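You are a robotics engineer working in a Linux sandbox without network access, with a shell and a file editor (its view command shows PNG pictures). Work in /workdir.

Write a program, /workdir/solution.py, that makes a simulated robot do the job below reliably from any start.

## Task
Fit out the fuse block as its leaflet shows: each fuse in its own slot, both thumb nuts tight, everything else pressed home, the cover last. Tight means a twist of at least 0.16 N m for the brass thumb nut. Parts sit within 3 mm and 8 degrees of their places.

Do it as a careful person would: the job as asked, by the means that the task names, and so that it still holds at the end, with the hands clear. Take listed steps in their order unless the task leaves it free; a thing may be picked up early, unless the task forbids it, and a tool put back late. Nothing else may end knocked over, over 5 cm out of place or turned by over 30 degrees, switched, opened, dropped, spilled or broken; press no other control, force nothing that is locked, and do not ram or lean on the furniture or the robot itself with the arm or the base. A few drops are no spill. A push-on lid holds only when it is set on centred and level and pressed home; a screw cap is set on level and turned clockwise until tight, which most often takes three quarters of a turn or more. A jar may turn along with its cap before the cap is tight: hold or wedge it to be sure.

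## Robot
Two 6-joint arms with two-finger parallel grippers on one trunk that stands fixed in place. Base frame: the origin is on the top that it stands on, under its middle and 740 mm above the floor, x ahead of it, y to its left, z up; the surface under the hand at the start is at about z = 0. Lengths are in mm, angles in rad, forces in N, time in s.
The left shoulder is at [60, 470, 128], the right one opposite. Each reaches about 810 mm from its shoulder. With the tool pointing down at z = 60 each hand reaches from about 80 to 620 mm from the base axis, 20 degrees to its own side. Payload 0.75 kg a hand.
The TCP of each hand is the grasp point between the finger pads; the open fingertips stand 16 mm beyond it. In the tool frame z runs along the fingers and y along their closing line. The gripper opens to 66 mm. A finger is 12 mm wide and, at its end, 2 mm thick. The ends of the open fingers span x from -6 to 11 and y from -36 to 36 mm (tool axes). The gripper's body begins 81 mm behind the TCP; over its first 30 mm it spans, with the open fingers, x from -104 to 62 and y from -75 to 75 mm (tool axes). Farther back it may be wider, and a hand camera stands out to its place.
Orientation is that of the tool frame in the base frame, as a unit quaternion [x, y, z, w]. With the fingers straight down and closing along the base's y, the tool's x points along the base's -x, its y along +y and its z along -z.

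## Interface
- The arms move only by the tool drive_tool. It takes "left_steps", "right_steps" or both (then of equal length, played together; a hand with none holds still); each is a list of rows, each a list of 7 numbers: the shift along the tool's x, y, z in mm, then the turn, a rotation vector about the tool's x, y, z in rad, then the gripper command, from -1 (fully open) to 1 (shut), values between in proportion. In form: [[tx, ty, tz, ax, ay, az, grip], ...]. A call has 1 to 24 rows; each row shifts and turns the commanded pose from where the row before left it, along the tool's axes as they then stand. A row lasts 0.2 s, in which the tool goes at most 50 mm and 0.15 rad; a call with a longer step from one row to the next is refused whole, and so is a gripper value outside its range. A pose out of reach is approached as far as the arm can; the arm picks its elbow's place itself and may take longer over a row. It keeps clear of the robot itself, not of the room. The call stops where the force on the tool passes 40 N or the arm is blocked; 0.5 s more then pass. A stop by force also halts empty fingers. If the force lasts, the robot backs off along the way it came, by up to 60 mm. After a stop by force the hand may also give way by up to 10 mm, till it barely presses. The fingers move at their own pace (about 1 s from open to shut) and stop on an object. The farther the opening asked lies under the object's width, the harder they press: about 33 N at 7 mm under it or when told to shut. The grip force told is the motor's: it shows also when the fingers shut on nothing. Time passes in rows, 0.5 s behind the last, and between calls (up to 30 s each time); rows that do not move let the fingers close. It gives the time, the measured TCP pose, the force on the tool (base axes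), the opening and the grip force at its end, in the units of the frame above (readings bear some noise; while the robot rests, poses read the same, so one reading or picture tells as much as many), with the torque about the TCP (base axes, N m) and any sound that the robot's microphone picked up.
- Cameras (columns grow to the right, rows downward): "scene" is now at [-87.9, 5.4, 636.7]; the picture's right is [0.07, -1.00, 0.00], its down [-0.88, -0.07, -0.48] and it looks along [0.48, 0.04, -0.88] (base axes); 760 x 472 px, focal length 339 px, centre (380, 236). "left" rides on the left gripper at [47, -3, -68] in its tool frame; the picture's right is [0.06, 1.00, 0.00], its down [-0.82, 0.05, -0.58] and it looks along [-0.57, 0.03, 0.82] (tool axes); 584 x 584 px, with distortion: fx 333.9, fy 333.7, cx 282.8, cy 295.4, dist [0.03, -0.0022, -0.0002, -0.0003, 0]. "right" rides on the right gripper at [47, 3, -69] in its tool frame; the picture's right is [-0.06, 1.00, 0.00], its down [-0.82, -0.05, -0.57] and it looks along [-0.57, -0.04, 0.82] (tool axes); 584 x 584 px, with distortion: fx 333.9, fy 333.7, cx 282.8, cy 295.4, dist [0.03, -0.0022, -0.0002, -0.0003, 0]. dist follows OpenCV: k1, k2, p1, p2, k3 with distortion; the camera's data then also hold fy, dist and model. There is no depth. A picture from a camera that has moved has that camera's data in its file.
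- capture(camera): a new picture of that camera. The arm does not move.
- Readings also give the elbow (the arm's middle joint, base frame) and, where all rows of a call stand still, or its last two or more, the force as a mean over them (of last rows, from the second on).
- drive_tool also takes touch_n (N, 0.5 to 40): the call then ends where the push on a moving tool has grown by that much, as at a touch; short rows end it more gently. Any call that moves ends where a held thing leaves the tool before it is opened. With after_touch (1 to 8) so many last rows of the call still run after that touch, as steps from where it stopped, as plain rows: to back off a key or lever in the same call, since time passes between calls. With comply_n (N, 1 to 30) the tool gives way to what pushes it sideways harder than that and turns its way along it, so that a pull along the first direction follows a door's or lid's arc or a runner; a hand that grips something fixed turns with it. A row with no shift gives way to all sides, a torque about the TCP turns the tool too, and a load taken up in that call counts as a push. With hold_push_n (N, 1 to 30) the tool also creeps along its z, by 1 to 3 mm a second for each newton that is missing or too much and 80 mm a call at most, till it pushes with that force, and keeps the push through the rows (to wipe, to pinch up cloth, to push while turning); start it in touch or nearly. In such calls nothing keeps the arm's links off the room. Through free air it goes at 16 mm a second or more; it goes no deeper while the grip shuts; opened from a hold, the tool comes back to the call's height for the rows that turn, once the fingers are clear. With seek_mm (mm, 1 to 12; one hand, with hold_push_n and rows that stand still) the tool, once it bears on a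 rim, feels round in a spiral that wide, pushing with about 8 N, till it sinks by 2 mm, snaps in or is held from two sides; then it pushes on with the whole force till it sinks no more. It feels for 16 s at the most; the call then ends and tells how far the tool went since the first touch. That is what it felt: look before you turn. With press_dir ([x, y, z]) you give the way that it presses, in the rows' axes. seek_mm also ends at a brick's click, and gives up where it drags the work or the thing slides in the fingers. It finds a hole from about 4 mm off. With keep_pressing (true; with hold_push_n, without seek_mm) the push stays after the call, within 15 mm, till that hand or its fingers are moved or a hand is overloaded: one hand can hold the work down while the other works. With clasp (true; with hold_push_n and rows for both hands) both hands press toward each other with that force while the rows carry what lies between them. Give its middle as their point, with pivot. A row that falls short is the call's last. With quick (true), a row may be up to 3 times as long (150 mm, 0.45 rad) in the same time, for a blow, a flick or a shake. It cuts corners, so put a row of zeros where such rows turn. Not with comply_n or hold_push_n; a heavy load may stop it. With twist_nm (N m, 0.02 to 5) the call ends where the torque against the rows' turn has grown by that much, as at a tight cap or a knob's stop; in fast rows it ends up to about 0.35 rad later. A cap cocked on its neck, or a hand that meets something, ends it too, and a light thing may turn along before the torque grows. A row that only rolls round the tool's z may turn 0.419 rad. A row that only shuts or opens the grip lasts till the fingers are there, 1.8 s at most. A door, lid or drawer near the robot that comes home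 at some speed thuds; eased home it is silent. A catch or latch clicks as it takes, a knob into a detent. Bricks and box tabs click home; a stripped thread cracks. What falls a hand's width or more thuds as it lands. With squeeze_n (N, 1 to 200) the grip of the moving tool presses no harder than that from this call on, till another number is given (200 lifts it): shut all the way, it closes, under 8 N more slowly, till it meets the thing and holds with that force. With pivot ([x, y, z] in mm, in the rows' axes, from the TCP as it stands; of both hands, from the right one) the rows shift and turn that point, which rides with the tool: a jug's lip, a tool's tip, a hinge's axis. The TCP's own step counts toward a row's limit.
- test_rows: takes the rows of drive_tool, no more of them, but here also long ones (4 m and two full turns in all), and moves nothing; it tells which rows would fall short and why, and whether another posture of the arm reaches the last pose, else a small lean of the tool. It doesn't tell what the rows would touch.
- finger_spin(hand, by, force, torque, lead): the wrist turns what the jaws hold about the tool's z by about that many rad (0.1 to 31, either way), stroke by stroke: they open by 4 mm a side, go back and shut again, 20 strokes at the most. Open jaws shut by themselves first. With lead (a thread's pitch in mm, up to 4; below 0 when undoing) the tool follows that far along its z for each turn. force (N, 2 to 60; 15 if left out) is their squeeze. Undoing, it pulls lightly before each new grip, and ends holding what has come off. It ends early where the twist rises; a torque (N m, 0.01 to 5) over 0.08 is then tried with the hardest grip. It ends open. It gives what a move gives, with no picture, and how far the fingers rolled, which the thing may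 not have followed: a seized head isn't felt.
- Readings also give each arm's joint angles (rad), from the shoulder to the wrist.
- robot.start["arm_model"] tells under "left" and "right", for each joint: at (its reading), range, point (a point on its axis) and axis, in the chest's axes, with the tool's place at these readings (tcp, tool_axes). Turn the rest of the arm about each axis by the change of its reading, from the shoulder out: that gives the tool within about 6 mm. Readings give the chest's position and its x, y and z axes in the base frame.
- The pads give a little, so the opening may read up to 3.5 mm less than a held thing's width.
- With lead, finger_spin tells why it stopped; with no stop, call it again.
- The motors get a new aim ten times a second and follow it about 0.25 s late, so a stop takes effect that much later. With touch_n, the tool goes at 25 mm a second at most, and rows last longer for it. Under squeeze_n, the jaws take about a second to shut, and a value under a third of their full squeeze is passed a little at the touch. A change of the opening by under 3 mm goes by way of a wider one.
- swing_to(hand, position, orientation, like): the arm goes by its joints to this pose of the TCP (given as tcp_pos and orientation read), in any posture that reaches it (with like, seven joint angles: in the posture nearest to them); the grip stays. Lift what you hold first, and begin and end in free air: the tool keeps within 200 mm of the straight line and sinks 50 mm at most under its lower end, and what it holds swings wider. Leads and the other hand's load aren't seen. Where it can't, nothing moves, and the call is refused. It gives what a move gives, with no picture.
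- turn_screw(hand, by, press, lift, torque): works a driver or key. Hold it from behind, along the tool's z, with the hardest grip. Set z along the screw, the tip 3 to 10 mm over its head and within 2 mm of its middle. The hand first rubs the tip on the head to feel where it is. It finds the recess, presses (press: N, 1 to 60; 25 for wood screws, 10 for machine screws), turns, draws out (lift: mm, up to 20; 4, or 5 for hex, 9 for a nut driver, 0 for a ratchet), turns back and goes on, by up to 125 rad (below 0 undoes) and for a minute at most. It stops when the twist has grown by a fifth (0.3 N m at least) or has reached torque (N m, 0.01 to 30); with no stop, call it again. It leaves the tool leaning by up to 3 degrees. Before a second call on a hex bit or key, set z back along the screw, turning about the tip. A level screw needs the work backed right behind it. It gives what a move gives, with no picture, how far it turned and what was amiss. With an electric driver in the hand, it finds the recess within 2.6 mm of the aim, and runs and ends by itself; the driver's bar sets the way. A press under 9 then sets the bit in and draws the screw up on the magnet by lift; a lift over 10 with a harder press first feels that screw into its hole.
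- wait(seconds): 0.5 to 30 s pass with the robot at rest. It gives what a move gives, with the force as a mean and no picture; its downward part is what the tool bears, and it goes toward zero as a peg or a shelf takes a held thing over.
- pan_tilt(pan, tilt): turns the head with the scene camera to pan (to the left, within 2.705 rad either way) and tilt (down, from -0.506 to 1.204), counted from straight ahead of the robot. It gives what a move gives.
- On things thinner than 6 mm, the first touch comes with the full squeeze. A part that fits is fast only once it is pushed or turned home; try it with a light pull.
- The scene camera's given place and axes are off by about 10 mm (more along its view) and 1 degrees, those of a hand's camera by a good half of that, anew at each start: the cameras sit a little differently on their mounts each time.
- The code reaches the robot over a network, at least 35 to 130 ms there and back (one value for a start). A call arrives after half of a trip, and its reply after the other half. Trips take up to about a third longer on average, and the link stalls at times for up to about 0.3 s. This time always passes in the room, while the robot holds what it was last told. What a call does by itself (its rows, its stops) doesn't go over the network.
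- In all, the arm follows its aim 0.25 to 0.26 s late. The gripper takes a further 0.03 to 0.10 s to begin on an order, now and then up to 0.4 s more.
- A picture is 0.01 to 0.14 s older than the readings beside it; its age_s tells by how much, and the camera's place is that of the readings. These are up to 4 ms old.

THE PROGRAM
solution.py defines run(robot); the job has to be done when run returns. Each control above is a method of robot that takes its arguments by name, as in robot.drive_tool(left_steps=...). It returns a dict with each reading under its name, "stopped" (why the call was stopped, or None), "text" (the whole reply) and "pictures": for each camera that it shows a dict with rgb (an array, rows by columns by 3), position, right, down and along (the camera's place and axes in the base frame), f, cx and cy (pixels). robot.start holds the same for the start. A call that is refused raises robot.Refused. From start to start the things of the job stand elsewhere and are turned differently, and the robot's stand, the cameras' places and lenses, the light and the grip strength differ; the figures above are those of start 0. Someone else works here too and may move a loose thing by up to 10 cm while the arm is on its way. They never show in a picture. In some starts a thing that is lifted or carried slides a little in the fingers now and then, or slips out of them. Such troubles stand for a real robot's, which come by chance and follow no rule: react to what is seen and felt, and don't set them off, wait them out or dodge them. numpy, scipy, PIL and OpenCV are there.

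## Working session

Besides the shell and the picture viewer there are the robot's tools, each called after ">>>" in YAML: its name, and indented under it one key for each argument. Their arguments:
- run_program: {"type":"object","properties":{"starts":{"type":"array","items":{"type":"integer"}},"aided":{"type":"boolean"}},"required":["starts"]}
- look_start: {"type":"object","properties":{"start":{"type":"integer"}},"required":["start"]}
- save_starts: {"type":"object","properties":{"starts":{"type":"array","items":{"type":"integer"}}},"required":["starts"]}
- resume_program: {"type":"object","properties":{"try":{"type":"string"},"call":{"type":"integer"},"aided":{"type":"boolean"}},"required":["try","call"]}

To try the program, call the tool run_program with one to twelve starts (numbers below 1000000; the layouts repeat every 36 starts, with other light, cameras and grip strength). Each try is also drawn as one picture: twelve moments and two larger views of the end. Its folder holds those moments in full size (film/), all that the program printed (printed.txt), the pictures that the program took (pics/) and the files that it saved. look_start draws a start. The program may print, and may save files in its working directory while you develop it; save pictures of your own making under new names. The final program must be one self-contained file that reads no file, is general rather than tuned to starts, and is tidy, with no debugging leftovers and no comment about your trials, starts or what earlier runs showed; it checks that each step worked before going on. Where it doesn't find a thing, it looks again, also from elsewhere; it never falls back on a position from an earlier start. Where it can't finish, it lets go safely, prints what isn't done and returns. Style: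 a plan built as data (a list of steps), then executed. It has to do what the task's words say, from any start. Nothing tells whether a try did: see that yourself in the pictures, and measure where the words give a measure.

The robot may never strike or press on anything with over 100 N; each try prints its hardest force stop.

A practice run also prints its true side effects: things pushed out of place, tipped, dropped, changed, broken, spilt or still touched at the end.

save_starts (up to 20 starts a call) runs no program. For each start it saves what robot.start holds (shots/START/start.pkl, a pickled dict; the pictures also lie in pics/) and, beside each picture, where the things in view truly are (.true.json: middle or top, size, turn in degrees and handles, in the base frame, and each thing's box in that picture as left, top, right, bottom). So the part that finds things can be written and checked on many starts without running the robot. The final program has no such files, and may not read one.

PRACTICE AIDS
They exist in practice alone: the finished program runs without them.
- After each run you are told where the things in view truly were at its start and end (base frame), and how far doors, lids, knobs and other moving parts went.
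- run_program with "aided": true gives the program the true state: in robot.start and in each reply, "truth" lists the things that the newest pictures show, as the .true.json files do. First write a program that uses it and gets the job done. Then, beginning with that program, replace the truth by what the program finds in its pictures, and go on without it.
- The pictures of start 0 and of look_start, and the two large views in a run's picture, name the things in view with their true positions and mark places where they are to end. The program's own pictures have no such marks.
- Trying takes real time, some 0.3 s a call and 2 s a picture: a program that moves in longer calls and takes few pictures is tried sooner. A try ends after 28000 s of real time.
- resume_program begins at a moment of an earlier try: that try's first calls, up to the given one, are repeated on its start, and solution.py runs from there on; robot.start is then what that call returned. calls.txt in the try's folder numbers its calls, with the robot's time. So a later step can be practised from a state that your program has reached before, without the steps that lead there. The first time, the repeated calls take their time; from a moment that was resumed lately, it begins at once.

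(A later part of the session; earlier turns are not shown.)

```bash
cd /workdir; cat src/p5_room.py src/p6_parts.py src/p9_grasp.py
```

```text
# ---------------------------------------------------------------- keeping clear; a thing is an array of its corners

STUD_XS, STUD_Y, STUD_TOP = (28.1, -28.1), -73.0, 28.5
REST_SIZE, LEAFLET_WIDTH = (124, 224, 14), 420


def cuboid(length, width, height, at):
    return apply(at, list(product((-length / 2, length / 2), (-width / 2, width / 2), (0, height))))


def column(radius, height, at):
    return apply(at, [[radius * np.cos(a), radius * np.sin(a), height] for a in np.arange(12) * PI / 6])


def robot_things():
    things = [column(50, 50, shift()), column(33, 400, shift()), column(31, 400, shift(-15))]
    for y in (-470, 470):
        things += [column(103, 20, shift(60, y)), column(80, 150, shift(60, y)), cuboid(200, 140, 60, shift(-70, y))]
    return things


def block_things(block):
    foot = block @ shift(z=-BLOCK_TOP)
    things = [cuboid(*size, foot) for size in ((142, 258, 8), (118, 198, 14), (28, 240, 17), (108, 190, BLOCK_TOP))]
    return things + [column(3, STUD_TOP, block @ shift(x, STUD_Y)) for x in STUD_XS]


def leaflet_things(foot):
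    """The leaflet, which leans back from its foot, as a flight of steps, and the wall that may stand behind it."""
    steps = [cuboid(200 - 0.7 * height, LEAFLET_WIDTH + 10, height + 22, foot @ shift(100 + 0.35 * height))
             for height in range(0, 265, 22)]
    return steps + [cuboid(400, 2000, 600, shift(foot[0, 3] + 400))]


class Relief:
    """The height of the things over each point of the table, each thing widened by a margin."""

    CORNER = np.array([-200, -850])

    def __init__(self, things, margin=0):
        self.heights = np.zeros((1050, 1700), np.int16)
        for corners in sorted(things, key=lambda corners: corners[:, 2].max()):
            outline = cv2.convexHull(np.int32((corners[:, :2] - self.CORNER)[:, ::-1] * 16))
            top = round(corners[:, 2].max())
            cv2.fillConvexPoly(self.heights, outline, top, shift=4)
            if margin:
                cv2.polylines(self.heights, [outline], True, top, 2 * margin, shift=4)

    def __call__(self, points):
        cells = np.clip(np.int32(points[..., :2] - self.CORNER + 0.5), 0, np.array(self.heights.shape) - 1)
        return self.heights[cells[..., 0], cells[..., 1]]

    def hides(self, points, eye):
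        """Which points cannot be seen from the eye."""
        rays = (eye - points) / np.maximum(eye[2] - points[..., 2:], 1)
        return np.any([self(points + rise * rays) > points[..., 2] + rise for rise in (8, 16, 26, 45, 80, 120)], 0)


def lattice(low, high, pitch):
    """Points on the surface of a box."""
    axes = [np.linspace(a, b, int(np.ceil((b - a) / pitch)) + 1) for a, b in zip(low, high)]
    points = np.array(list(product(*axes)))
    return points[np.any((points == low) | (points == high), 1)]


def finger_points():
    """Points on the finger that lies toward the tool's +y, when the jaws are shut."""
    return np.array([[x, y, TIP[2] - depth] for depth in np.r_[0:20:4, 20:101:8]
                     for x in np.linspace(max(-2 - 0.24 * depth, -22), min(8.3 + 0.28 * depth, 26), 3)
                     for y in (0, min(2 + 0.28 * depth + 0.002 * depth ** 2, 28))])


TIP = np.array([3.2, 0, 17])   # the middle of the fingers' ends, in the tool frame
FINGER = finger_points()
PALM = np.vstack([lattice([-25, -75, -115], [25, 75, -81], 17), lattice([34, -15, -95], [62, 15, -58], 15),
                  lattice([-104, -26, -160], [-25, 26, -111], 18), lattice([-40, -45, -215], [40, 45, -115], 25)])


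def hand_points(opening):
    finger = FINGER + [0, opening / 2, 0]
    return np.vstack([finger, finger * [1, -1, 1], PALM])


class Room:
    """The things that a hand has to keep clear of."""

    MARGINS = (1, 4, 10, 22)

    def __init__(self, things):
        self.ground = Relief(things)
        self.widened = [Relief(things, margin) for margin in self.MARGINS]

    def margin(self, pose, points):
        """The widest margin that points in the tool frame keep; those near the fingertips may stand on things."""
        placed = apply(pose, points)
        heed = np.clip((TIP[2] - points[:, 2]) / 100, 0, 1)
        kept = 0
        for margin, relief in zip(self.MARGINS, self.widened):
            if np.any(placed[:, 2] + 0.3 < relief(placed) + heed * (margin + 3)):
                break
            kept = margin
        return kept

    def route(self, arm, goal, points):
        """The postures that lead the points to the goal with the least close passing."""
        def risk(path):
            total = 0.0
            for start, end in zip([arm.q, *path], path):
                span = np.abs(end - start) @ [500, 500, 400, 150, 200, 100]
                shares = np.linspace(0, 1, int(span / 15) + 2)[1:]
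                for share in shares:
                    pose = arm.pose(start + share * (end - start))
                    placed = apply(pose, points)
                    near, wide = (np.min(placed[:, 2] - relief(placed)) for relief in self.widened[1::2])
                    barred = pose[2, 3] < 120 and arm.from_foot(pose, arm.opening) < FOOT_BULGE
                    total += span / len(shares) * (1 + 30 * (wide < 25) + 300 * barred + 1000 * (near < 4))
            return total

        def raised(q, height):
            lifted = arm.nearest(arm.lifted(arm.pose(q), max(0, height - arm.pose(q)[2, 3])))
            return q if lifted is None or abs(lifted[5] - q[5]) > 1.5 else lifted

        paths = [[goal]] + [[raised(arm.q, height), raised(goal, height), goal] for height in (110, 160, 210, 270)]
        start, end = paths[3][:2]
        aside = arm.solve(pointing([270, 0.6 * arm.chain.shoulder[1], 250]))
        paths.append([start, np.r_[aside[:5], start[5]], np.r_[aside[:5], end[5]], end, goal])
        return min(paths, key=risk)


def pointing(point, yaw=0.0, lean=0.0, toward=None):
    """A tool pose with the camera looking along the yaw, and the wrist leant toward a bearing (or along the yaw)."""
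    toward = yaw if toward is None else toward
    return shift(*point) @ turn(z=toward) @ turn(y=lean) @ turn(z=yaw - toward) @ DOWN
# ---------------------------------------------------------------- the parts; each has its origin at its foot, z up as fitted

UPRIGHT, ON_SIDE, ON_END, ON_HEAD = np.eye(4), turn(x=PI / 2), turn(y=PI / 2), turn(x=PI)
ROUND = 12   # the number of turns about z that stand for all turns


@dataclass(eq=False)
class Kind:
    name: str
    shape: list           # its solids, the body first
    paint: str            # the colour by which it is searched for
    patch: tuple          # length, width and height of that colour as it lies
    sure: float           # the match from which a fit to pictures is taken for it
    turns: int            # how many turns about z leave it the same
    lies: tuple           # the ways in which it can rest, the usual one first
    widths: tuple         # of the body, for fingers that close along x, y and z (0: not so)
    pinch: tuple          # how high the fingers take it, and how far their ends reach beyond that
    entry: float          # how high over its seat it meets the studs or the slots
    bite: float           # how far beyond that it is first sent
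    push: float           # the force that snaps it home, in N (0: it only rests there)
    lean: float = 30      # how far the hand may lean to fit it, in degrees

    @cached_property
    def corners(self):
        return np.vstack([solid.corners for solid in self.shape] + [np.zeros(3)])

    @cached_property
    def middle(self):
        return self.shape[0].corners.mean(0)

    @cached_property
    def radius(self):
        return norm(self.corners[:, :2]).max()

    def laid(self, point, attitude):
        """The pose in that attitude that rests on the height of the point, with the body over it."""
        middle = apply(attitude, self.middle)
        return shift(*point - np.r_[middle[:2], apply(attitude, self.corners)[:, 2].min()]) @ attitude

    def things(self, pose):
        return [apply(pose, solid.corners) for solid in self.shape]


def blades(length, height, places, paint):
    return [box(length, 0.8, 0, height, paint=paint, at=place) for place in places]


def fuse(colour):
    shape = [box(18.4, 5.8, 7.9, 19.8, paint=colour)] + blades(4.8, 7.9, [shift(-4.63), shift(4.63)], None)
    return Kind(f"{colour} fuse", shape, colour, (13, 13, 5), 0.4 if colour == "white" else 0.33, 2,
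                (ON_SIDE, ON_HEAD, UPRIGHT, ON_END), (19, 6, 20), (15.5, 3.5), 7, 1.5, 20, lean=45)


STRIP = Kind("main fuse strip", [box(24, 18, 1.6, 14, paint="purple"), box(76, 16, 0, 1.6, paint="copper"),
                                 *(drum(4, -0.1, 1.7, at=shift(x)) for x in STUD_XS)],
             "purple", (20, 20, 12), 0.4, 2, (UPRIGHT, ON_HEAD, ON_SIDE), (0, 18, 14), (8, 4.5), 26, 5, 0)
NUT = Kind("thumb nut", [drum(11.8, 4, 13, paint="brass"), drum(3.2, 13, 13.1), drum(6.5, 0, 4), drum(3.2, -0.1, 0)],
           "brass", (22, 22, 12), 0.44, ROUND, (UPRIGHT, ON_HEAD, ON_SIDE), (23, 0, 13), (8.5, 4.5), 19, 5, 0)
BOOT = Kind("stud boot", [drum(7.5, 0, 15, chamfer=2.4, paint="red"), drum(2.8, -0.1, 0)],
            "red", (13, 13, 12), 0.57, ROUND, (UPRIGHT, ON_SIDE, ON_HEAD), (15, 0, 15), (8.5, 4.5), 10.5, 5, 15)
RELAY = Kind("relay", [box(28, 28, 11, 36.3, paint="black grey"),
                       *blades(6.3, 11, [turn(z=i * PI / 2) @ shift(y=8.42) for i in range(4)], None)],
             "black grey", (28, 28, 34), 0.35, 4, (UPRIGHT, ON_SIDE, ON_HEAD), (28, 0, 0), (26, 7), 10.5, 1.5, 30)
FLASHER_BLADES = blades(6.3, 11, [shift(y=-6), shift(y=6)], "brass")
FLASHER = Kind("flasher", [drum(14.7, 14.5, 44.5), drum(14.9, 11, 14.5, paint="black")],
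               "grey", (27, 27, 45), 0.39, ROUND, (UPRIGHT, ON_SIDE, ON_HEAD), (29, 0, 0), (29, 8), 10.5, 1.5, 30, lean=0)
COVER = Kind("cover", [box(54.5, 12.8, 70.5, 95, paint="black"), box(197, 117, 0, 70.5)],
             "black", (54, 13, 92), 0.45, 2, (UPRIGHT,), (54.5, 13, 0), (83, 9), 26, 5, 27)
FUSES = [fuse(colour) for colour in ("red", "yellow", "orange", "green", "blue", "white")]
STANDING_FUSE = (19, 6, 18)   # its patch of colour
TIPPED_PATCHES = ((STRIP, "copper", (76, 16, 14)), (FLASHER, "brass", (10, 10, 15)), (FLASHER, "brass", (10, 10, 39)))
# ---------------------------------------------------------------- choosing how to hold a part

STAGE = (22, 47, 0)   # where a fuse is laid on the block, to be taken again at a slant
REGRASP = 3.0         # the cost of putting a part down and taking it again
MARGIN_COSTS = {1: 5.0, 4: 1.2, 10: 0.3, 22: 0.0}
EXACT = ((np.eye(4), 0),)   # by how much a hand may be turned against the part, and at what cost
LOOSE = EXACT + ((shift(z=-3), 3),) + tuple(slack for side in (-1, 1) for slack in (
    (shift(x=side * 3), 1.5), (turn(x=side * 15 * DEG), 3), (turn(z=side * 20 * DEG), 3)))
TOPPLED = EXACT + tuple((turn(y=side * angle * DEG), cost) for side in (-1, 1) for angle, cost in ((35, 2.5), (60, 6)))


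@dataclass(eq=False)
class Hold:
    """A way in which an arm holds a part."""
    arm: Arm
    kind: Kind
    width: float
    held: np.ndarray    # the part's pose in the tool frame
    pinch: np.ndarray   # the point of the part that lies between the pads
    turns: int
    cost: float

    @property
    def sound(self):
        """Whether the fingers stand as far apart as the part is wide."""
        return abs(self.arm.opening + 1.2 - self.width) < 3

    @property
    def load(self):
        return apply(self.held, np.vstack([solid.points for solid in self.kind.shape] + [self.kind.corners]))


@dataclass
class Reach:
    """A pose of the hand at a part."""
    cost: float
    part: np.ndarray   # the part's pose, turned about its axis as the hold needs it
    tool: np.ndarray
    opening: float
    grounded: bool     # whether the fingertips come down to what the part lies on


def holds(arms, kind):
    """All holds, but for turns of the part that leave it the same."""
    (height, beyond), (along_x, along_y, along_z) = kind.pinch, kind.widths
    grips = [(along_x, height, turn(z=PI / 2), 0), (along_y, height, np.eye(4), 0)]
    grips += [(along_z, np.ptp(kind.corners[:, 2]) / 2, turn(x=side * PI / 2), 1.5) for side in (-1, 1)]
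    return [Hold(arm, kind, width, inv(shift(z=z) @ jaws @ turn(y=tip * DEG) @ DOWN @ shift(*[0, 0, beyond] - TIP)),
                 np.array([0, 0, z]), kind.turns, cost)
            for arm in arms for width, z, jaws, cost in grips if width for tip in range(-165, 181, 15)]


def way_in(arm, tool):
    """The direction from which the open fingers come to the pose, between their own planes."""
    up = arm.upward(tool)
    return up - (up @ tool[:3, 1]) * tool[:3, 1]


def best_reach(hold, pose, room, slacks=EXACT, seating=False, shunned=()):
    """The cheapest pose in which the hand has that hold on a part at the pose, or None."""
    arm, kind, best = hold.arm, hold.kind, None
    pinch = shift(*apply(hold.held, hold.pinch))
    for spin, (slack, cost) in product(range(hold.turns), slacks):
        part = pose @ turn(z=2 * PI * spin / hold.turns)
        tool = part @ inv(hold.held) @ pinch @ slack @ inv(pinch)
        lean = np.arccos(np.clip(-tool[2, 2], -1, 1)) / DEG
        if lean > (kind.lean + 12 if seating else 50):
            continue
        cost += hold.cost + (lean / 20) ** 2 + 6 * (lean > 38 and tool[2, 3] < BLOCK_TOP)
        if not seating:   # better if the fingers close level, and if the camera sees the part from above
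            cost += 6 * abs(tool[2, 1]) + 0.5 * ((tool @ arm.mount)[2, 2] > -0.4)
        cost += 5 * sum(norm(gap(tool, other) * LEVER) < 30 for other in shunned)
        if (best and cost >= best.cost) or arm.solve(tool) is None:
            continue
        if slacks is TOPPLED:
            tool = shift(z=np.min(apply(part, kind.corners)[:, 2]) - np.min(apply(tool, hold.load)[:, 2])) @ tool
        for play, extra in ((8, 0),) if seating else ((14, 0), (7, 1)):
            opening = min(hold.width + play, FULL_OPENING)
            hand = hand_points(opening)
            tips = apply(tool, hand[hand[:, 2] > TIP[2] - 10])
            rise = np.max(room.widened[0](tips) + 0.5 - tips[:, 2])
            raised = shift(z=max(rise, 0)) @ tool
            above = shift(*20 * way_in(arm, raised)) @ raised
            postures = [arm.solve(raised), arm.solve(above)]
            if (rise > (1.5 if seating else 4.5) or any(q is None for q in postures) or abs(postures[0] - postures[1]).max() > 1
                    or arm.from_foot(raised, opening) < FOOT or arm.from_foot(above, opening) < FOOT_BULGE - 3):
                continue
            total = cost + extra + MARGIN_COSTS.get(room.margin(raised, hand), np.inf) + 0.1 / min(map(arm.leeway, postures))
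            total += 1.5 * max(0, rise - 1.5) * (lean < 38)
            if total < (best.cost if best else np.inf):
                best = Reach(total, part, raised, opening, rise > 0)
    return best


def put_slacks(kind):
    return TOPPLED if kind in FUSES else EXACT


def stages(bench, kind):
    """The poses in which a part may be put down on its way."""
    poses = [kind.laid(spot, turn(z=quarter * PI / 2) @ lie) for spot, free in bench.free_spots() if free > kind.radius + 8
             for lie in kind.lies[:1 if kind in FUSES else None]
             for quarter in range(1 if lie is not ON_SIDE and kind.turns > 2 else 4)]
    if kind in FUSES:
        poses += [bench.block @ kind.laid(np.array(STAGE), turn(z=yaw) @ ON_SIDE) for yaw in (0, PI)]
    return poses


def plan_pick(bench, room, kind, pose, seat, shunned):
    """The cheapest way from the pose to the seat: the first hold, its reach, and where to put the part down (or None)."""
    def reaches(place, **options):
        return {hold: reach for hold in choices if (reach := best_reach(hold, place, room, **options))}

    def cheapest(picks):
        return min(((reach.cost + onward[hold][0], hold) for hold, reach in picks.items() if hold in onward),
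                   key=lambda choice: choice[0], default=(np.inf, None))

    choices = holds(bench.arms, kind)
    picks = reaches(pose, slacks=LOOSE, shunned=shunned)
    onward = {hold: (reach.cost, None) for hold, reach in reaches(seat, seating=True).items()}
    if picks and cheapest(picks)[0] > min(reach.cost for reach in picks.values()) + min(onward.values(), default=[0])[0] + REGRASP:
        stops = [(stage, reaches(stage, slacks=put_slacks(kind)), reaches(stage, shunned=shunned))
                 for stage in stages(bench, kind)]
        for stage, puts, retakes in 3 * stops:
            rest = REGRASP + cheapest(retakes)[0]
            for hold, put in puts.items():
                if put.cost + rest < onward.get(hold, [np.inf])[0]:
                    onward[hold] = put.cost + rest, stage
    cost, hold = cheapest(picks)
    note("plan", kind.name, len(picks), cost)  #DBG
    return hold and (hold, picks[hold], onward[hold][1])
```

```bash
cd /workdir; cat src/pa_job.py
```

```text
# ---------------------------------------------------------------- the work

ATTEMPTS = 7
DRAG = 45          # how far a part is drawn out of a tight place
NUT_THREAD = 5.5   # how far a nut runs on the thread
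TIGHT = 0.21       # the twist to which it is taken, in N m
SHOWING = (300, 100, 270, -110, -60, 0)   # the left hand shows the flasher's blades to the right one, or mirrored


class Fitter:
    """Picks up, carries and fits the parts."""

    def __init__(self, bench):
        self.bench = bench
        self.hold = None     # of the part in hand
        self.shunned = []    # poses of a hand in which a pick has failed

    def carry(self, tool, rest=1):
        self.bench.travel(self.hold.arm, self.hold.arm.nearest(tool), self.hold.load, rest)
        self.check_hold()

    def check_hold(self):
        if not self.hold.sound:
            raise Setback(f"the fingers stand {self.hold.arm.opening} mm apart on the {self.hold.kind.name}")

    def pick(self, hold, reach):
        arm, kind, tool = hold.arm, hold.kind, reach.tool
        up = way_in(arm, tool)
        clear = apply(reach.part, kind.corners)[:, 2].max() - apply(tool, TIP)[2] + 6
        arm.set_opening(reach.opening)
        self.bench.travel(arm, arm.nearest(shift(*up * (clear + 14)) @ tool), rest=2)
        view = arm.look()
        ray = (reach.part - view.pose)[:3, 3]
        spread = [2.5 * (ray[2] / norm(ray)) ** 2, 2.5, 0, 0, 0, 0.04 * (kind.turns != ROUND)]
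        seen, match = fit(kind.shape, [view], reach.part, spread, turn(z=np.arctan2(ray[1], ray[0])),
                          self.bench.screens, effort=200)
        note("hover", arm.side, gap(reach.part, seen)[:3], gap(reach.part, seen)[5] / DEG, match)  #DBG
        if match < 0.7 * kind.sure or norm(gap(reach.part, seen)[:3]) > 8:
            raise Setback(f"the {kind.name} is not where it was seen")
        seen = seen if match > kind.sure else reach.part
        tool = seen @ inv(reach.part) @ tool
        arm.settle(shift(*up * clear) @ tool)
        arm.move(shift(z=-1.2 * reach.grounded) @ tool, learn=False)
        note("down", gap(tool, arm.pose())[:3])  #DBG
        if (arm.pose() - tool)[2, 3] > 1.5:
            arm.move(shift(z=-1 - 1.2 * reach.grounded) @ tool, learn=False)
        if arm.miss(tool) > 3.5 or (arm.pose() - tool)[2, 3] > 3:
            raise Setback(f"the fingers do not get down beside the {kind.name}")
        arm.set_opening(0, squeeze_n=200)
        arm.drive([], rest=1)
        offset = apply(inv(arm.pose()) @ seen, hold.pinch) - apply(hold.held, hold.pinch)
        self.hold = replace(hold, held=shift(*offset * [1, 0, 1]) @ hold.held)
        note("shut", offset, arm.opening, arm.reply[arm.side + "_finger_force"])  #DBG
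        self.check_hold()
        arm.rise(35)
        self.check_hold()

    def look_in_hand(self):
        """Takes a picture, and corrects the hold along the fingers' width, where the grip does not centre the part."""
        hold, view = self.hold, self.hold.arm.look()
        seen, match = fit(hold.kind.shape, [view], view.hand @ hold.held, [2, 0, 0, 0, 0, 0], view.hand, effort=100)
        note("in hand", gap(hold.held, inv(view.hand) @ seen)[0], match)  #DBG
        note_truth(hold, view)  #DBG
        if match > 0.25:
            hold.held = inv(view.hand) @ seen
        return view

    def release(self, opening):
        arm = self.hold.arm
        arm.press(3)
        arm.set_opening(opening)
        self.hold = None
        arm.rise(40)

    def put_down(self, stage):
        hold, arm = self.hold, self.hold.arm
        reach = (best_reach(hold, stage, self.bench.room(), put_slacks(hold.kind))
                 or best_reach(hold, stage, self.bench.room(hints=False), put_slacks(hold.kind)))
        if reach is None:
            raise Setback(f"there is no room to put the {hold.kind.name} down")
        note("put", arm.side, stage[:3, 3], reach.cost)  #DBG
        self.carry(shift(z=22) @ reach.tool)
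        arm.move(shift(z=5) @ reach.tool, 40)
        arm.move(shift(z=-1) @ reach.tool, 12, learn=False)
        self.bench.hints.append(Hint(hold.kind, 1, np.r_[apply(stage, hold.kind.middle)[:2], apply(stage, hold.kind.corners)[:, 2].min()]))
        self.release(reach.opening)

    def drag(self, kind, pose):
        """Draws a part that the fingers do not get round toward the open table, under their shut tips."""
        bench, body = self.bench, apply(pose, kind.shape[0].corners)
        way = bench.way_out(body.mean(0))
        top, bearing = np.r_[body.mean(0)[:2], body[:, 2].max()] + 2 * way, np.arctan2(way[1], way[0])
        room, options = bench.room(), []
        for arm, spin, lean in product(bench.arms, range(0, 360, 45), (0, 15, 30, 45)):
            tool = pointing(top, bearing + spin * DEG, lean * DEG, bearing) @ shift(*-TIP)
            postures = [arm.solve(shift(*step) @ tool) for step in (0 * way, DRAG * way, 25 * arm.upward(tool))]
            if all(q is not None for q in postures) and np.ptp(postures, axis=0).max() < 1 and arm.from_foot(tool, 0) > FOOT + 5:
                cost = MARGIN_COSTS.get(room.margin(tool, hand_points(0)), 50) + lean / 30 + 0.2 / min(map(arm.leeway, postures))
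                options.append((cost, arm, tool))
        if not options:
            raise Setback(f"no hand gets at the {kind.name}")
        _, arm, tool = min(options, key=lambda option: option[0])
        note("drag", arm.side, top, way, tool[:3, 2], _)  #DBG
        self.touch(arm, tool)
        arm.move(shift(*DRAG * way - [0, 0, 4]) @ tool, learn=False)
        note("dragged", gap(tool, arm.pose())[:3], arm.reply[arm.side + "_contact_force"])  #DBG
        arm.rise(40)
        bench.hints.append(Hint(kind, 1, (top + DRAG * way) * [1, 1, 0]))

    def touch(self, arm, tool):
        """Shuts the empty fingers and brings them down on what lies at the pose."""
        arm.set_opening(0, squeeze_n=200)
        self.bench.travel(arm, arm.nearest(arm.lifted(tool, 25)))
        arm.settle(arm.lifted(tool, 6))
        arm.move(shift(z=-4) @ tool, 12, learn=False)
        note("touch", gap(tool, arm.pose())[:3], arm.reply[arm.side + "_contact_force"])  #DBG

    def press_home(self, top, force):
        """Presses on a part with the shut fingers, their ends lying across it."""
        arm = self.bench.nearest_first(top)[0]
        tools = [pointing(top, heading(self.bench.block) + yaw) @ shift(*-TIP) for yaw in (-PI / 2, PI / 2)]
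        self.touch(arm, max(tools, key=lambda tool: -np.inf if arm.solve(tool) is None else arm.leeway(arm.solve(tool))))
        arm.press(force)
        note("pressed", apply(arm.pose(), TIP) - top, arm.reply[arm.side + "_contact_force"])  #DBG
        arm.press(3)
        arm.rise(40)

    def fetch(self, kind, pose, seat):
        """Gets the part into a hold in which it can be fitted, putting it down on the way where need be."""
        bench = self.bench
        for _ in range(6):
            bench.forget(kind, pose)
            plan = sum(apart(tool[:3, 3], apply(pose, kind.middle)) < 30 for tool in self.shunned) != 2 and (
                plan_pick(bench, bench.room(), kind, pose, seat, self.shunned)
                or plan_pick(bench, bench.room(hints=False), kind, pose, seat, self.shunned))
            try:
                if not plan:
                    self.shunned.append(shift(*apply(pose, kind.middle)))
                    self.drag(kind, pose)
                    pose = bench.find(kind)
                    continue
                hold, reach, stage = plan
                note("pick", hold.arm.side, reach.tool[:3, 3], "z", reach.tool[:3, 2], "x", reach.tool[:3, 0], reach.opening, reach.cost, hold.arm.solve(reach.tool))  #DBG
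                self.shunned.append(reach.tool)
                self.pick(hold, reach)
                self.shunned.pop()
            except Setback:
                bench.hints.append(Hint(kind, 1, apply(pose, kind.middle) * [1, 1, 0]))
                raise
            if stage is None:
                return
            self.put_down(stage)
            pose = bench.examine(kind, [hold.arm.look()], bench.hints[-1].point)
            if pose is None:
                bench.strays.add(kind)
                pose = bench.find(kind)
        raise Setback(f"the {kind.name} does not come into a hold that serves")

    def find_blades(self):
        """Shows the flasher's underside to the other hand's camera, to learn which way its blades run."""
        hold, bench = self.hold, self.bench
        watcher = bench.arms[hold.arm is bench.arms[0]]
        self.carry(mirrored(hold.arm, *SHOWING), rest=3)
        for elevation, bearing in ((20, -70), (10, -90), (25, -55)):
            tips = apply(hold.arm.pose() @ hold.held, [0, 0, 5])
            aim = mirrored(watcher, 0, 0, 0, bearing, -elevation - 30, 0)
            ray = mirrored(watcher, 0, 0, 0, bearing, -elevation - 90, 0)[:3, 2]
            bench.travel(watcher, watcher.solve(shift(*tips - 120 * ray - (aim @ watcher.mount)[:3, 3]) @ aim), rest=3, alone=False)
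            view = watcher.look()
            part = hold.arm.pose() @ hold.held
            starts = [part @ turn(z=i * PI / 18) for i in range(18)]
            seen, match = fit(FLASHER_BLADES, [view], starts, [3, 3, 1, 0, 0, 0.1], part, effort=1500)
            note("blades", (inv(part) @ seen)[:3, 3], heading(inv(part) @ seen) / DEG, match)  #DBG
            if match > 0.3:
                hold.held, hold.turns = hold.held @ turn(z=heading(inv(part) @ seen)), 2
                return
        raise Setback("the flasher's blades are not to be made out")

    def insert(self, seat):
        """One try at taking the part in hand home."""
        hold, arm, kind, bench = self.hold, self.hold.arm, self.hold.kind, self.bench
        reach = best_reach(hold, seat, bench.room(hints=False), seating=True)
        if reach is None:
            raise Setback(f"the {kind.name} cannot be fitted as it is held")
        self.carry(shift(z=kind.entry + 15) @ reach.tool, rest=2)
        seat = bench.block_in(self.look_in_hand()) @ inv(bench.block) @ reach.part

        def over_seat(height):
            return shift(z=height) @ seat @ inv(hold.held)

        def offset():
            return (arm.pose() @ hold.held - seat)[:3, 3]

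        def at(tag): note("  ", tag, (inv(seat) @ arm.pose() @ hold.held)[:3, 3], rotvec(inv(seat) @ arm.pose() @ hold.held) / DEG, arm.reply[arm.side + "_contact_force"], arm.opening, arm.sounds)  #DBG
        note("insert", arm.side, reach.tool[:3, 2], reach.cost, arm.q)  #DBG
        arm.sounds = ""
        arm.settle(over_seat(kind.entry + 4))
        at("over")  #DBG
        for height in np.linspace(kind.entry - kind.bite, 0, 2 + int(kind.entry / 8)):
            arm.move(over_seat(height), 12, learn=False)
            at(round(height))  #DBG
            if offset()[2] > max(height + 2, 4.5) or kind.bite < 3:
                arm.seek(max(kind.push / 2, 8), 4)
                at("seek")  #DBG
                if offset()[2] > height + 2:
                    break
            if offset()[2] < 2 or arm.snapped:
                break
        sunk = offset()[2] < kind.entry - 2
        for force in (kind.push, kind.push + 8):
            if sunk and norm(offset()[:2]) < 5 and not (arm.snapped if kind.push else offset()[2] < 3.5):
                arm.press(force)
                at("press")  #DBG
        self.check_hold()
        if arm.snapped if kind.push else offset()[2] < 4.5 and norm(offset()[:2]) < 6:
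            self.release(reach.opening)
            if kind in FUSES:
                with suppress(Setback):
                    self.press_home(apply(seat, [0, 0, kind.corners[:, 2].max() + 1]), kind.push)
            if kind.push and not arm.snapped:
                raise Setback(f"the {kind.name} has popped out again")
            return True
        if not sunk and offset()[2] < kind.entry + 8:   # it stands on the rim, which tells how far it sticks out
            hold.held = inv(arm.pose()) @ shift(z=kind.entry - offset()[2]) @ arm.pose() @ hold.held
        arm.move(shift(z=kind.entry + 15 - offset()[2]) @ arm.pose(), learn=False)
        if sunk and kind in FUSES:
            raise Setback(f"the {kind.name} has given way in the fingers")
        return False

    def recover(self, kind):
        """Lays down what is in hand, or notes where it was lost, and lifts the hands."""
        bench, hold = self.bench, self.hold
        bench.strays.add(kind)
        if hold and hold.sound:
            room = bench.room()
            options = [(reach.cost, i, stage) for i, stage in enumerate(stages(bench, kind))
                       if (reach := best_reach(hold, stage, room, put_slacks(kind)))]
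            for _, _, stage in sorted(options)[:3]:
                with suppress(Setback):
                    self.put_down(stage)
                    break
        if self.hold:
            bench.hints.append(Hint(kind, 1, apply(hold.arm.pose(), TIP) * [1, 1, 0]))
            self.hold = None
        for arm in bench.arms:
            if arm.grip == 1:
                arm.set_opening(max(kind.widths) + 8)
            if arm.pose()[2, 3] < 130:
                with suppress(Setback):
                    arm.rise(40)

    def fit(self, kind, seat):
        """Takes a part of the kind from the table to its seat, and a nut on till it is tight."""
        bench, at_seat = self.bench, False
        for _ in range(ATTEMPTS):
            try:
                pose = bench.look_at_seat(kind, seat) if at_seat else None
                if pose is None or kind.push or (pose - seat)[2, 3] > 3:
                    self.fetch(kind, bench.find(kind) if pose is None else pose, seat)
                    if kind is FLASHER:
                        self.find_blades()
                    if not any(self.insert(seat) for _ in range(3)):
                        raise Setback(f"the {kind.name} does not go home")
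                if kind is NUT:
                    self.tighten(seat @ shift(z=-NUT_THREAD))
                break
            except Setback as setback:
                print(f"Setback: {setback}.")
                note("SETBACK", setback)  #DBG
                at_seat = (not (self.hold and self.hold.sound)
                           and any(apart(apply(arm.pose(), TIP), seat[:3, 3]) < 25 for arm in bench.arms))
                self.recover(kind)
                if isinstance(setback, Lost):
                    raise
        else:
            raise Setback(f"the {kind.name} is not in after {ATTEMPTS} attempts")
        bench.loose.remove(kind)
        bench.hints = [hint for hint in bench.hints if hint.kind in bench.loose]
        bench.fixed += kind.things(seat @ shift(z=-NUT_THREAD * (kind is NUT)))

    def tighten(self, seat):
        """Runs the nut down in strokes that keep the fingers off the strip's body, then pulls it tight."""
        bench = self.bench
        middle = heading(bench.block) + PI * ((inv(bench.block) @ seat)[0, 3] > 0)

        def at(yaw, across=0.7):
            return pointing(seat[:3, 3] + [0, 0, 22], middle + yaw * DEG) @ shift(-across)

        def line_up(pose):
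            for _ in range(3):
                x, y, z, _, _, roll = gap(np.eye(4), inv(pose) @ arm.pose())
                if abs(x) < 1.4 and abs(y) < 2 and -2.2 < z < 3.2 and abs(roll) < 4 * DEG:
                    break
                arm.settle(shift(z=18) @ pose)
                arm.move(pose, learn=False)

        def stroke(pose, squeeze, angle, step, twist):
            """Gives how far the hand turned till the twist stopped it, or None if it turned freely."""
            line_up(correction @ pose)
            arm.set_opening(0, squeeze_n=squeeze)
            if abs(arm.opening + 1 - NUT.widths[0]) > 3:
                raise Setback("the nut is not between the fingers")
            before = arm.q[5]
            stop = arm.roll(angle, step, twist_nm=twist)
            turned = (arm.q[5] - before) * arm.chain.sense
            note("stroke", squeeze, turned / DEG, (inv(correction @ pose) @ arm.pose())[:3, 3], arm.opening, arm.reply[arm.side + "_torque"][2], bool(stop), arm.sounds)  #DBG
            arm.set_opening(30)
            arm.roll(-turned, 0.41)
            return turned if stop else None

        choices = [(arm, first) for first in range(45, -1, -5) for arm in bench.nearest_first(seat[:3, 3])
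                   if all(arm.solve(at(yaw)) is not None for yaw in range(-45, first + 1, 5))]
        if not choices:
            raise Setback("no hand can turn the nut")
        arm, first = choices[0]
        arm.set_opening(30)
        bench.travel(arm, arm.nearest(shift(z=34) @ at(first)), rest=2)
        correction = bench.block_in(arm.look()) @ inv(bench.block)
        pulls = 0
        for _ in range(50):
            if pulls == 0 and stroke(at(first), 20, (first + 45) * DEG, 0.27, 0.1) is None:
                continue
            turned = stroke(at(min(first, 20), 2), 200, 0.6, 0.025, TIGHT)
            if pulls and turned is not None and turned < 12 * DEG:
                arm.rise(40)
                return
            pulls = 0 if turned is None else pulls + 1
        raise Setback("the nut does not come tight")


@dataclass
class Step:
    kind: Kind
    seat: np.ndarray   # in the block's frame

    def __str__(self):
        return f"{self.kind.name} at ({self.seat[0, 3]:.0f}, {self.seat[1, 3]:.0f})"


PLAN = [
    Step(STRIP, shift(0, STUD_Y, 2.3)),
    *(Step(NUT, shift(x, STUD_Y, 4 + NUT_THREAD)) for x in STUD_XS),
    *(Step(BOOT, shift(x, STUD_Y, 18)) for x in STUD_XS),
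    *(Step(kind, shift(FUSE_X, y, -7)) for kind, y in zip(FUSES[::-1], FUSE_YS[::-1])),
    *(Step(RELAY, shift(SOCKET_X, y, -10.5)) for y in RELAY_YS),
    Step(FLASHER, shift(SOCKET_X, FLASHER_Y, -10.5)),
    Step(COVER, shift(z=-26) @ turn(z=PI / 2)),
]


def run(robot):
    bench = Bench(robot, [step.kind for step in PLAN])
    fitter, remaining = Fitter(bench), list(PLAN)
    try:
        bench.calibrate()
        bench.take_stock()
        while remaining:
            checkpoint(fitter, remaining)  #DBG
            fitter.fit(remaining[0].kind, bench.block @ remaining[0].seat)
            remaining.pop(0)
        print("The block is fitted out.")
    except Setback as setback:
        print(f"Stopped: {setback}. Not fitted: {'; '.join(map(str, remaining))}.")
    for arm in bench.arms:
        with suppress(Setback):
            bench.park(arm)
```

```bash
cd /workdir; cat src/p8_bench.py
```

```text
# ---------------------------------------------------------------- what is known of the table, and how to learn more

# Poses of the left hand, mirrored for the right: x, y, z, then yaw, pitch and roll in degrees.
PARKED = (330, 420, 280, 0, 0, 0)
OVER_BLOCK = ((30, 0, 190, 0, 10, 0), (10, 10, 150, -80, 0, 0), (0, -10, 140, 80, 10, 0), (0, 30, 130, 0, 15, -20),
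              (0, 30, 130, -90, -30, 0))
OVER_TABLE = ((200, 60, 280, 0, 30, 0), (400, 140, 280, 45, 30, 0), (380, 380, 280, 20, 25, 0),
              (410, 380, 280, -90, 30, 0), (130, 440, 250, -90, 25, 0))
ROUND_ROBOT = ((170, 170, 230, 180, 20, 0), (270, 300, 230, 150, 25, 0), (300, 520, 250, 100, 10, 0))
TABLE = np.array([[-110, -690], [700, 690]])


def mirrored(arm, x, y, z, yaw, pitch, roll):
    side = np.sign(arm.chain.shoulder[1])
    return shift(x, side * y, z) @ turn(z=side * yaw * DEG) @ turn(y=pitch * DEG) @ turn(x=side * roll * DEG) @ DOWN


@dataclass(eq=False)
class Hint:
    """A patch of colour that may be a part."""
    kind: Kind
    score: float
    point: np.ndarray


class Bench:
    """The arms, the things on the table, and the looks that find them."""

    def __init__(self, robot, kinds):
        self.arms = [Arm(robot, side) for side in ("left", "right")]
        self.calibration = Calibration(self.arms)
        self.fixed = robot_things()
        self.loose = list(kinds)   # the parts that are yet to be fitted
        self.cover = None          # its pose while it stands on the table
        self.hints = []
        self.strays = set()        # the kinds that may have come to lie on the block

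    @property
    def block(self):
        return self.calibration.block

    @property
    def screens(self):
        return [box(108, 190, 8 - BLOCK_TOP, 0, at=self.block)]

    def nearest_first(self, point):
        return sorted(self.arms, key=lambda arm: apart(arm.chain.shoulder, point))

    def room(self, hints=True):
        things = self.fixed + (COVER.things(self.cover) if self.cover is not None else [])
        for hint in self.hints:
            if hints and hint.score > 0.5 and hint.kind is not COVER and hint.point[2] < 1:
                things.append(column(0.75 * hint.kind.patch[0], hint.kind.patch[2] + 2, shift(*hint.point[:2])))
        return Room(things)

    def forget(self, kind, pose):
        """Takes a part that is about to be picked up out of the obstacles."""
        self.hints = [hint for hint in self.hints if apart(hint.point, apply(pose, kind.middle)) > 0.5 * kind.radius + 14]
        if kind is COVER:
            self.cover = None

    def travel(self, arm, q, load=np.zeros((0, 3)), rest=1, alone=True):
        """Takes the arm, with the points of its load, to the posture; the other arm makes way first."""
        for other in self.arms:
            if alone and other is not arm:
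                self.park(other)
        if q is None:
            raise Setback(f"the {arm.side} arm does not reach there")
        arm.follow(self.room().route(arm, q, np.vstack([hand_points(arm.opening), load])), rest)

    def park(self, arm):
        if arm.miss(mirrored(arm, *PARKED)) > 30:
            self.travel(arm, arm.solve(mirrored(arm, *PARKED)), rest=0, alone=False)

    def look_from(self, arm, q):
        arm.grip = -1.0
        self.travel(arm, q, rest=2)
        return arm.look()

    def calibrate(self):
        """Finds the block, and from it and the fingers where each hand and its camera truly are."""
        for arm in self.arms:
            arm.swing(arm.solve(mirrored(arm, *PARKED)))
        for arm in self.arms:
            views, sighted = [], 0
            for guess in ((250, 0), (250, 120), (250, -120), (330, 0), (180, 0)):
                for spot in OVER_BLOCK:
                    middle = guess if self.block is None else self.block[:2, 3]
                    views.append(self.look_from(arm, arm.nearest(shift(*middle) @ mirrored(arm, *spot))))
                    sighted += self.calibration.add_block(views[-1], search=True)
                    if self.block is None:
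                        break
                if sighted >= 4:
                    break
            fingers = self.calibration.add_fingers(views)
            note("calibrated", arm.side, sighted, len(views), fingers)  #DBG
            if sighted < 3:
                raise Setback(f"the {arm.side} camera does not find the block")
            self.calibration.update()
        self.fixed += block_things(self.block)
        note("block", self.block[:3, 3], heading(self.block) / DEG)  #DBG

    def survey(self, spots):
        return [self.look_from(arm, arm.nearest(mirrored(arm, *spot))) for arm in self.arms[::-1] for spot in spots]

    def take_stock(self):
        """Finds the leaflet, the fuse rest and the cover, and notes where the other parts seem to lie."""
        views = self.survey(OVER_TABLE)
        for arm in self.arms:
            arm.table_colour = np.float32(np.median([view.table_colour() for view in views if view.arm is arm], 0))
        chart = Chart(views, Relief(self.fixed), *TABLE)
        x, y = chart.points[..., 0], chart.points[..., 1]
        beyond = (x > self.block[0, 3] + 90) & (x < 600) & (np.abs(y) < 400)
        for _, foot in chart.peaks("paper", (12, LEAFLET_WIDTH, 6), beyond, 1, np.arange(-6, 7, 1.5) * DEG):
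            self.fixed += leaflet_things(foot @ shift(-10))
            note("leaflet", foot[:3, 3])  #DBG
        for _, rest in chart.peaks("wood", REST_SIZE, np.abs(y) < 500, 1, [0]):
            self.fixed.append(cuboid(*REST_SIZE, shift(*rest[:2, 3])))
            note("rest", rest[:3, 3])  #DBG
        self.take_hints(views)
        fits = [recognise(COVER, views, hint.point, Relief(self.fixed), self.screens, UPRIGHT)
                for hint in self.hints if hint.kind is COVER]
        note("covers", [(pose[:2, 3].round(), round(match, 2)) for pose, match in fits])  #DBG
        if fits:
            self.cover = max(fits, key=lambda found: found[1])[0]
            self.hints = [hint for hint in self.hints if apart(hint.point, self.cover[:3, 3]) > 50]
            self.hints.append(Hint(COVER, 1, self.cover[:3, 3]))

    def take_hints(self, views, stretch=TABLE, close=False):
        """Adds the patches that the views show in that stretch to the hints, in place of those that they repeat."""
        ground = Relief(self.fixed)
        chart = Chart(views, ground, *np.clip(stretch, *TABLE))
        x, y, heights = np.moveaxis(chart.points, -1, 0)
        in_reach = np.min([apart(chart.points, arm.chain.shoulder) for arm in self.arms], 0) < 690
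        on_table = in_reach & (heights < 18)
        off_labels = np.abs(apply(inv(self.block), chart.points)[..., 0] - LABEL_X) > 8
        laid_out = on_table & (x > -40) & (np.abs(y) < 580) & (Relief(robot_things(), 12)(chart.points) == 0)
        anywhere = on_table & (np.abs(y - self.block[1, 3]) < 630) | (heights == BLOCK_TOP) & off_labels
        for kind in dict.fromkeys(self.loose):
            stray = kind in self.strays
            found = [(score, pose[:3, 3], score > 0.25)
                     for score, pose in chart.peaks(kind.paint, kind.patch, anywhere if stray else laid_out, 9)]
            if close and kind in FUSES:
                found += [(0.75 * score, pose[:3, 3], False)
                          for score, pose in chart.peaks(kind.paint, STANDING_FUSE, on_table & (heights > 0), 2)]
            for _, paint, patch in [tipped for tipped in TIPPED_PATCHES if stray and tipped[0] is kind]:
                found += [(score, pose[:3, 3], True) for score, pose in chart.peaks(paint, patch, anywhere, 3)]
            for score, point, telling in found:
                if telling and "grey" in kind.paint:   # shadows have this colour too, but not the shape
                    score = 0.3 * score + max(recognise(kind, best_views(views, point), point, ground, self.screens, lie)[1]
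                                              for lie in kind.lies[:None if stray else 1])
                same = [hint for hint in self.hints if hint.kind is kind and apart(hint.point, point) < 20]
                if score > max([0.1] + [0.7 * hint.score for hint in same]):
                    self.hints = [hint for hint in self.hints if hint not in same] + [Hint(kind, score, point)]

    def look_at(self, point, heights=(85, 130), aside=0):
        """Two views of the point from different sides, which also renew the hints round it.

        They are as steep as may be, or at about 45 degrees if the hand is to stand aside by some way.
        """
        arm = self.nearest_first(point)[0]
        room, hand = self.room(), hand_points(FULL_OPENING)
        outward = (point - arm.chain.shoulder) * [1, 1, 0]
        bearing = np.arctan2(outward[1], outward[0])
        options = []
        for spin, lean, back, height in product((0, -50, 50, -100, 100), (0, 20, -15, -30), (0, 45, 90, -40), heights):
            yaw = bearing + spin * DEG
            stand = point - back * outward / norm(outward) + [-aside * np.cos(yaw), -aside * np.sin(yaw), height]
            pose = pointing(stand, yaw, lean * DEG, bearing)
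            q, camera = arm.solve(pose), pose @ arm.mount
            ray, local = point - camera[:3, 3], apply(inv(camera), point)
            across, down = local[:2] / local[2]
            if q is None or abs(across) > 0.25 + max(0, -down - 0.25) or abs(down) > 0.6:
                continue
            slope = -ray[2] / norm(ray)
            cost = norm(ray) + (800 * abs(slope - 0.7) if aside else 150 * (1 - slope)) + 0.1 * abs(spin) + 0.3 * abs(lean)
            if room.margin(pose, hand) >= 10 and pose[0, 3] > -30:
                options.append((cost + 3 / arm.leeway(q) + 200 * room.ground.hides(point, camera[:3, 3]), spin, q))
        views = []
        while options and len(views) < 2:
            _, spin, q = min(options, key=lambda option: option[0])
            options = [option for option in options if abs(option[1] - spin) > 60]
            with suppress(Setback):
                views.append(self.look_from(arm, q))
        if views:
            self.hints = [hint for hint in self.hints if apart(hint.point, point) > 45]
            self.take_hints(views, point[:2] + [[-140], [140]], close=True)
        return views

    def look_at_seat(self, kind, seat):
        """The pose of a part that stands in or over the seat, or None."""
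        views = self.look_at(apply(seat, kind.middle))
        starts = [shift(z=height) @ seat for height in np.linspace(-6, kind.entry, 12)]
        pose, match = fit(kind.shape, views, starts, [1, 1, 2, 0.05, 0.05, 0.03], screens=self.screens)
        note("at seat", (inv(seat) @ pose)[:3, 3], match)  #DBG
        return pose if match > kind.sure and apart(pose[:3, 3], seat[:3, 3]) < 3 else None

    def examine(self, kind, views, point):
        """The pose of a part of the kind near the point, or None. One that may lie oddly is looked at from the side too."""
        ground = Relief(self.fixed)
        stray = kind in self.strays
        pose = identify(kind, views, point, ground, self.screens, stray)
        if pose is not None and (stray or abs(pose[2, 2] - kind.lies[0][2, 2]) > 0.1):
            middle = apply(pose, kind.middle)
            views = views + self.look_at(middle, heights=(62, 85), aside=75)
            pose = identify(kind, views, np.r_[middle[:2], point[2]], ground, self.screens, True)
        return pose

    def find(self, kind):
        """The pose of a loose part of the kind: looks at the hints, and looks for more where they fail."""
        visited = []

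        def rounds():
            """For each round, the least score of a hint that is looked at, and how many are at most."""
            yield 0.4, 3
            for point in visited[:1]:
                self.look_at(point, heights=(190, 230))
            yield 0.4, 2
            for x, y in product((-65, 65), (-110, 0, 110)):
                self.look_at(apply(self.block, [x, y, 10 - BLOCK_TOP]))
            yield 0.2, 6
            self.take_hints(self.survey(OVER_TABLE))
            yield 0.3, 5
            self.take_hints(self.survey(ROUND_ROBOT))
            visited.clear()
            yield 0.1, 10

        for least, count in rounds():
            for _ in range(count):
                hints = [hint for hint in self.hints if hint.kind is kind and hint.score > least
                         and all(apart(hint.point, point) > 20 for point in visited)]
                if not hints:
                    break
                point = max(hints, key=lambda hint: hint.score).point
                visited.append(point)
                note("look at", kind.name, point, max(hint.score for hint in hints))  #DBG
                views = self.look_at(point + [0, 0, kind.patch[2] / 2])
                near = [hint for hint in self.hints if hint.kind is kind and apart(hint.point, point) < 40]
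                if views and near:
                    point = max(near, key=lambda hint: hint.score).point
                    visited.append(point)
                    pose = self.examine(kind, views, point)
                    if pose is not None:
                        return pose
        raise Lost(f"no {kind.name} is to be seen")

    def block_in(self, view):
        """The block's pose as this view puts it, which makes up for what the calibration leaves in its posture."""
        sighting = sight_block(view, self.block, 0.3)
        if sighting is None:
            note("block not sighted")  #DBG
            return self.block
        step = gap(self.block, view.pose @ inv(sighting[0]))
        note("block here", step[:3], step[3:] / DEG)  #DBG
        return nudge(self.block, step * [1, 1, 0, 0, 0, 1]) if norm(step[:3]) < 4 else self.block

    def way_out(self, point):
        """The level direction that leads away from the things round the point."""
        ring = np.array([[np.cos(angle), np.sin(angle), 0] for angle in np.arange(24) * PI / 12])
        relief = self.room().widened[2]
        way = -sum(np.minimum(relief(point + radius * ring), 50) for radius in (15, 30, 45, 60, 100)) @ ring
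        way += 0.1 * (self.block[:3, 3] - point) * [1, 1, 0]
        return way / norm(way)

    def free_spots(self):
        """Points on the table with room round them: some that both arms reach, some close to either."""
        grid = np.mgrid[60:500:5, -480:480:5].transpose(1, 2, 0) + [0, self.block[1, 3]]
        free = 5 * cv2.distanceTransform(np.uint8(self.room().widened[1](grid) == 0), cv2.DIST_L2, 5)
        spans = np.array([apart(grid, arm.chain.shoulder[:2]) for arm in self.arms])
        spots = []
        for excess, enough in [(spans.max(0) - 560, 60)] * 3 + [(np.abs(span - 380) - 80, 130) for span in spans]:
            score = np.minimum(free, enough) - 0.5 * np.maximum(excess, 0) - 0.02 * apart(grid, self.block[:2, 3])
            for spot, _ in spots:
                score[apart(grid, spot[:2]) < 70] = -np.inf
            cell = np.unravel_index(np.argmax(score), score.shape)
            spots.append((np.r_[grid[cell], 0], free[cell]))
        return spots
```

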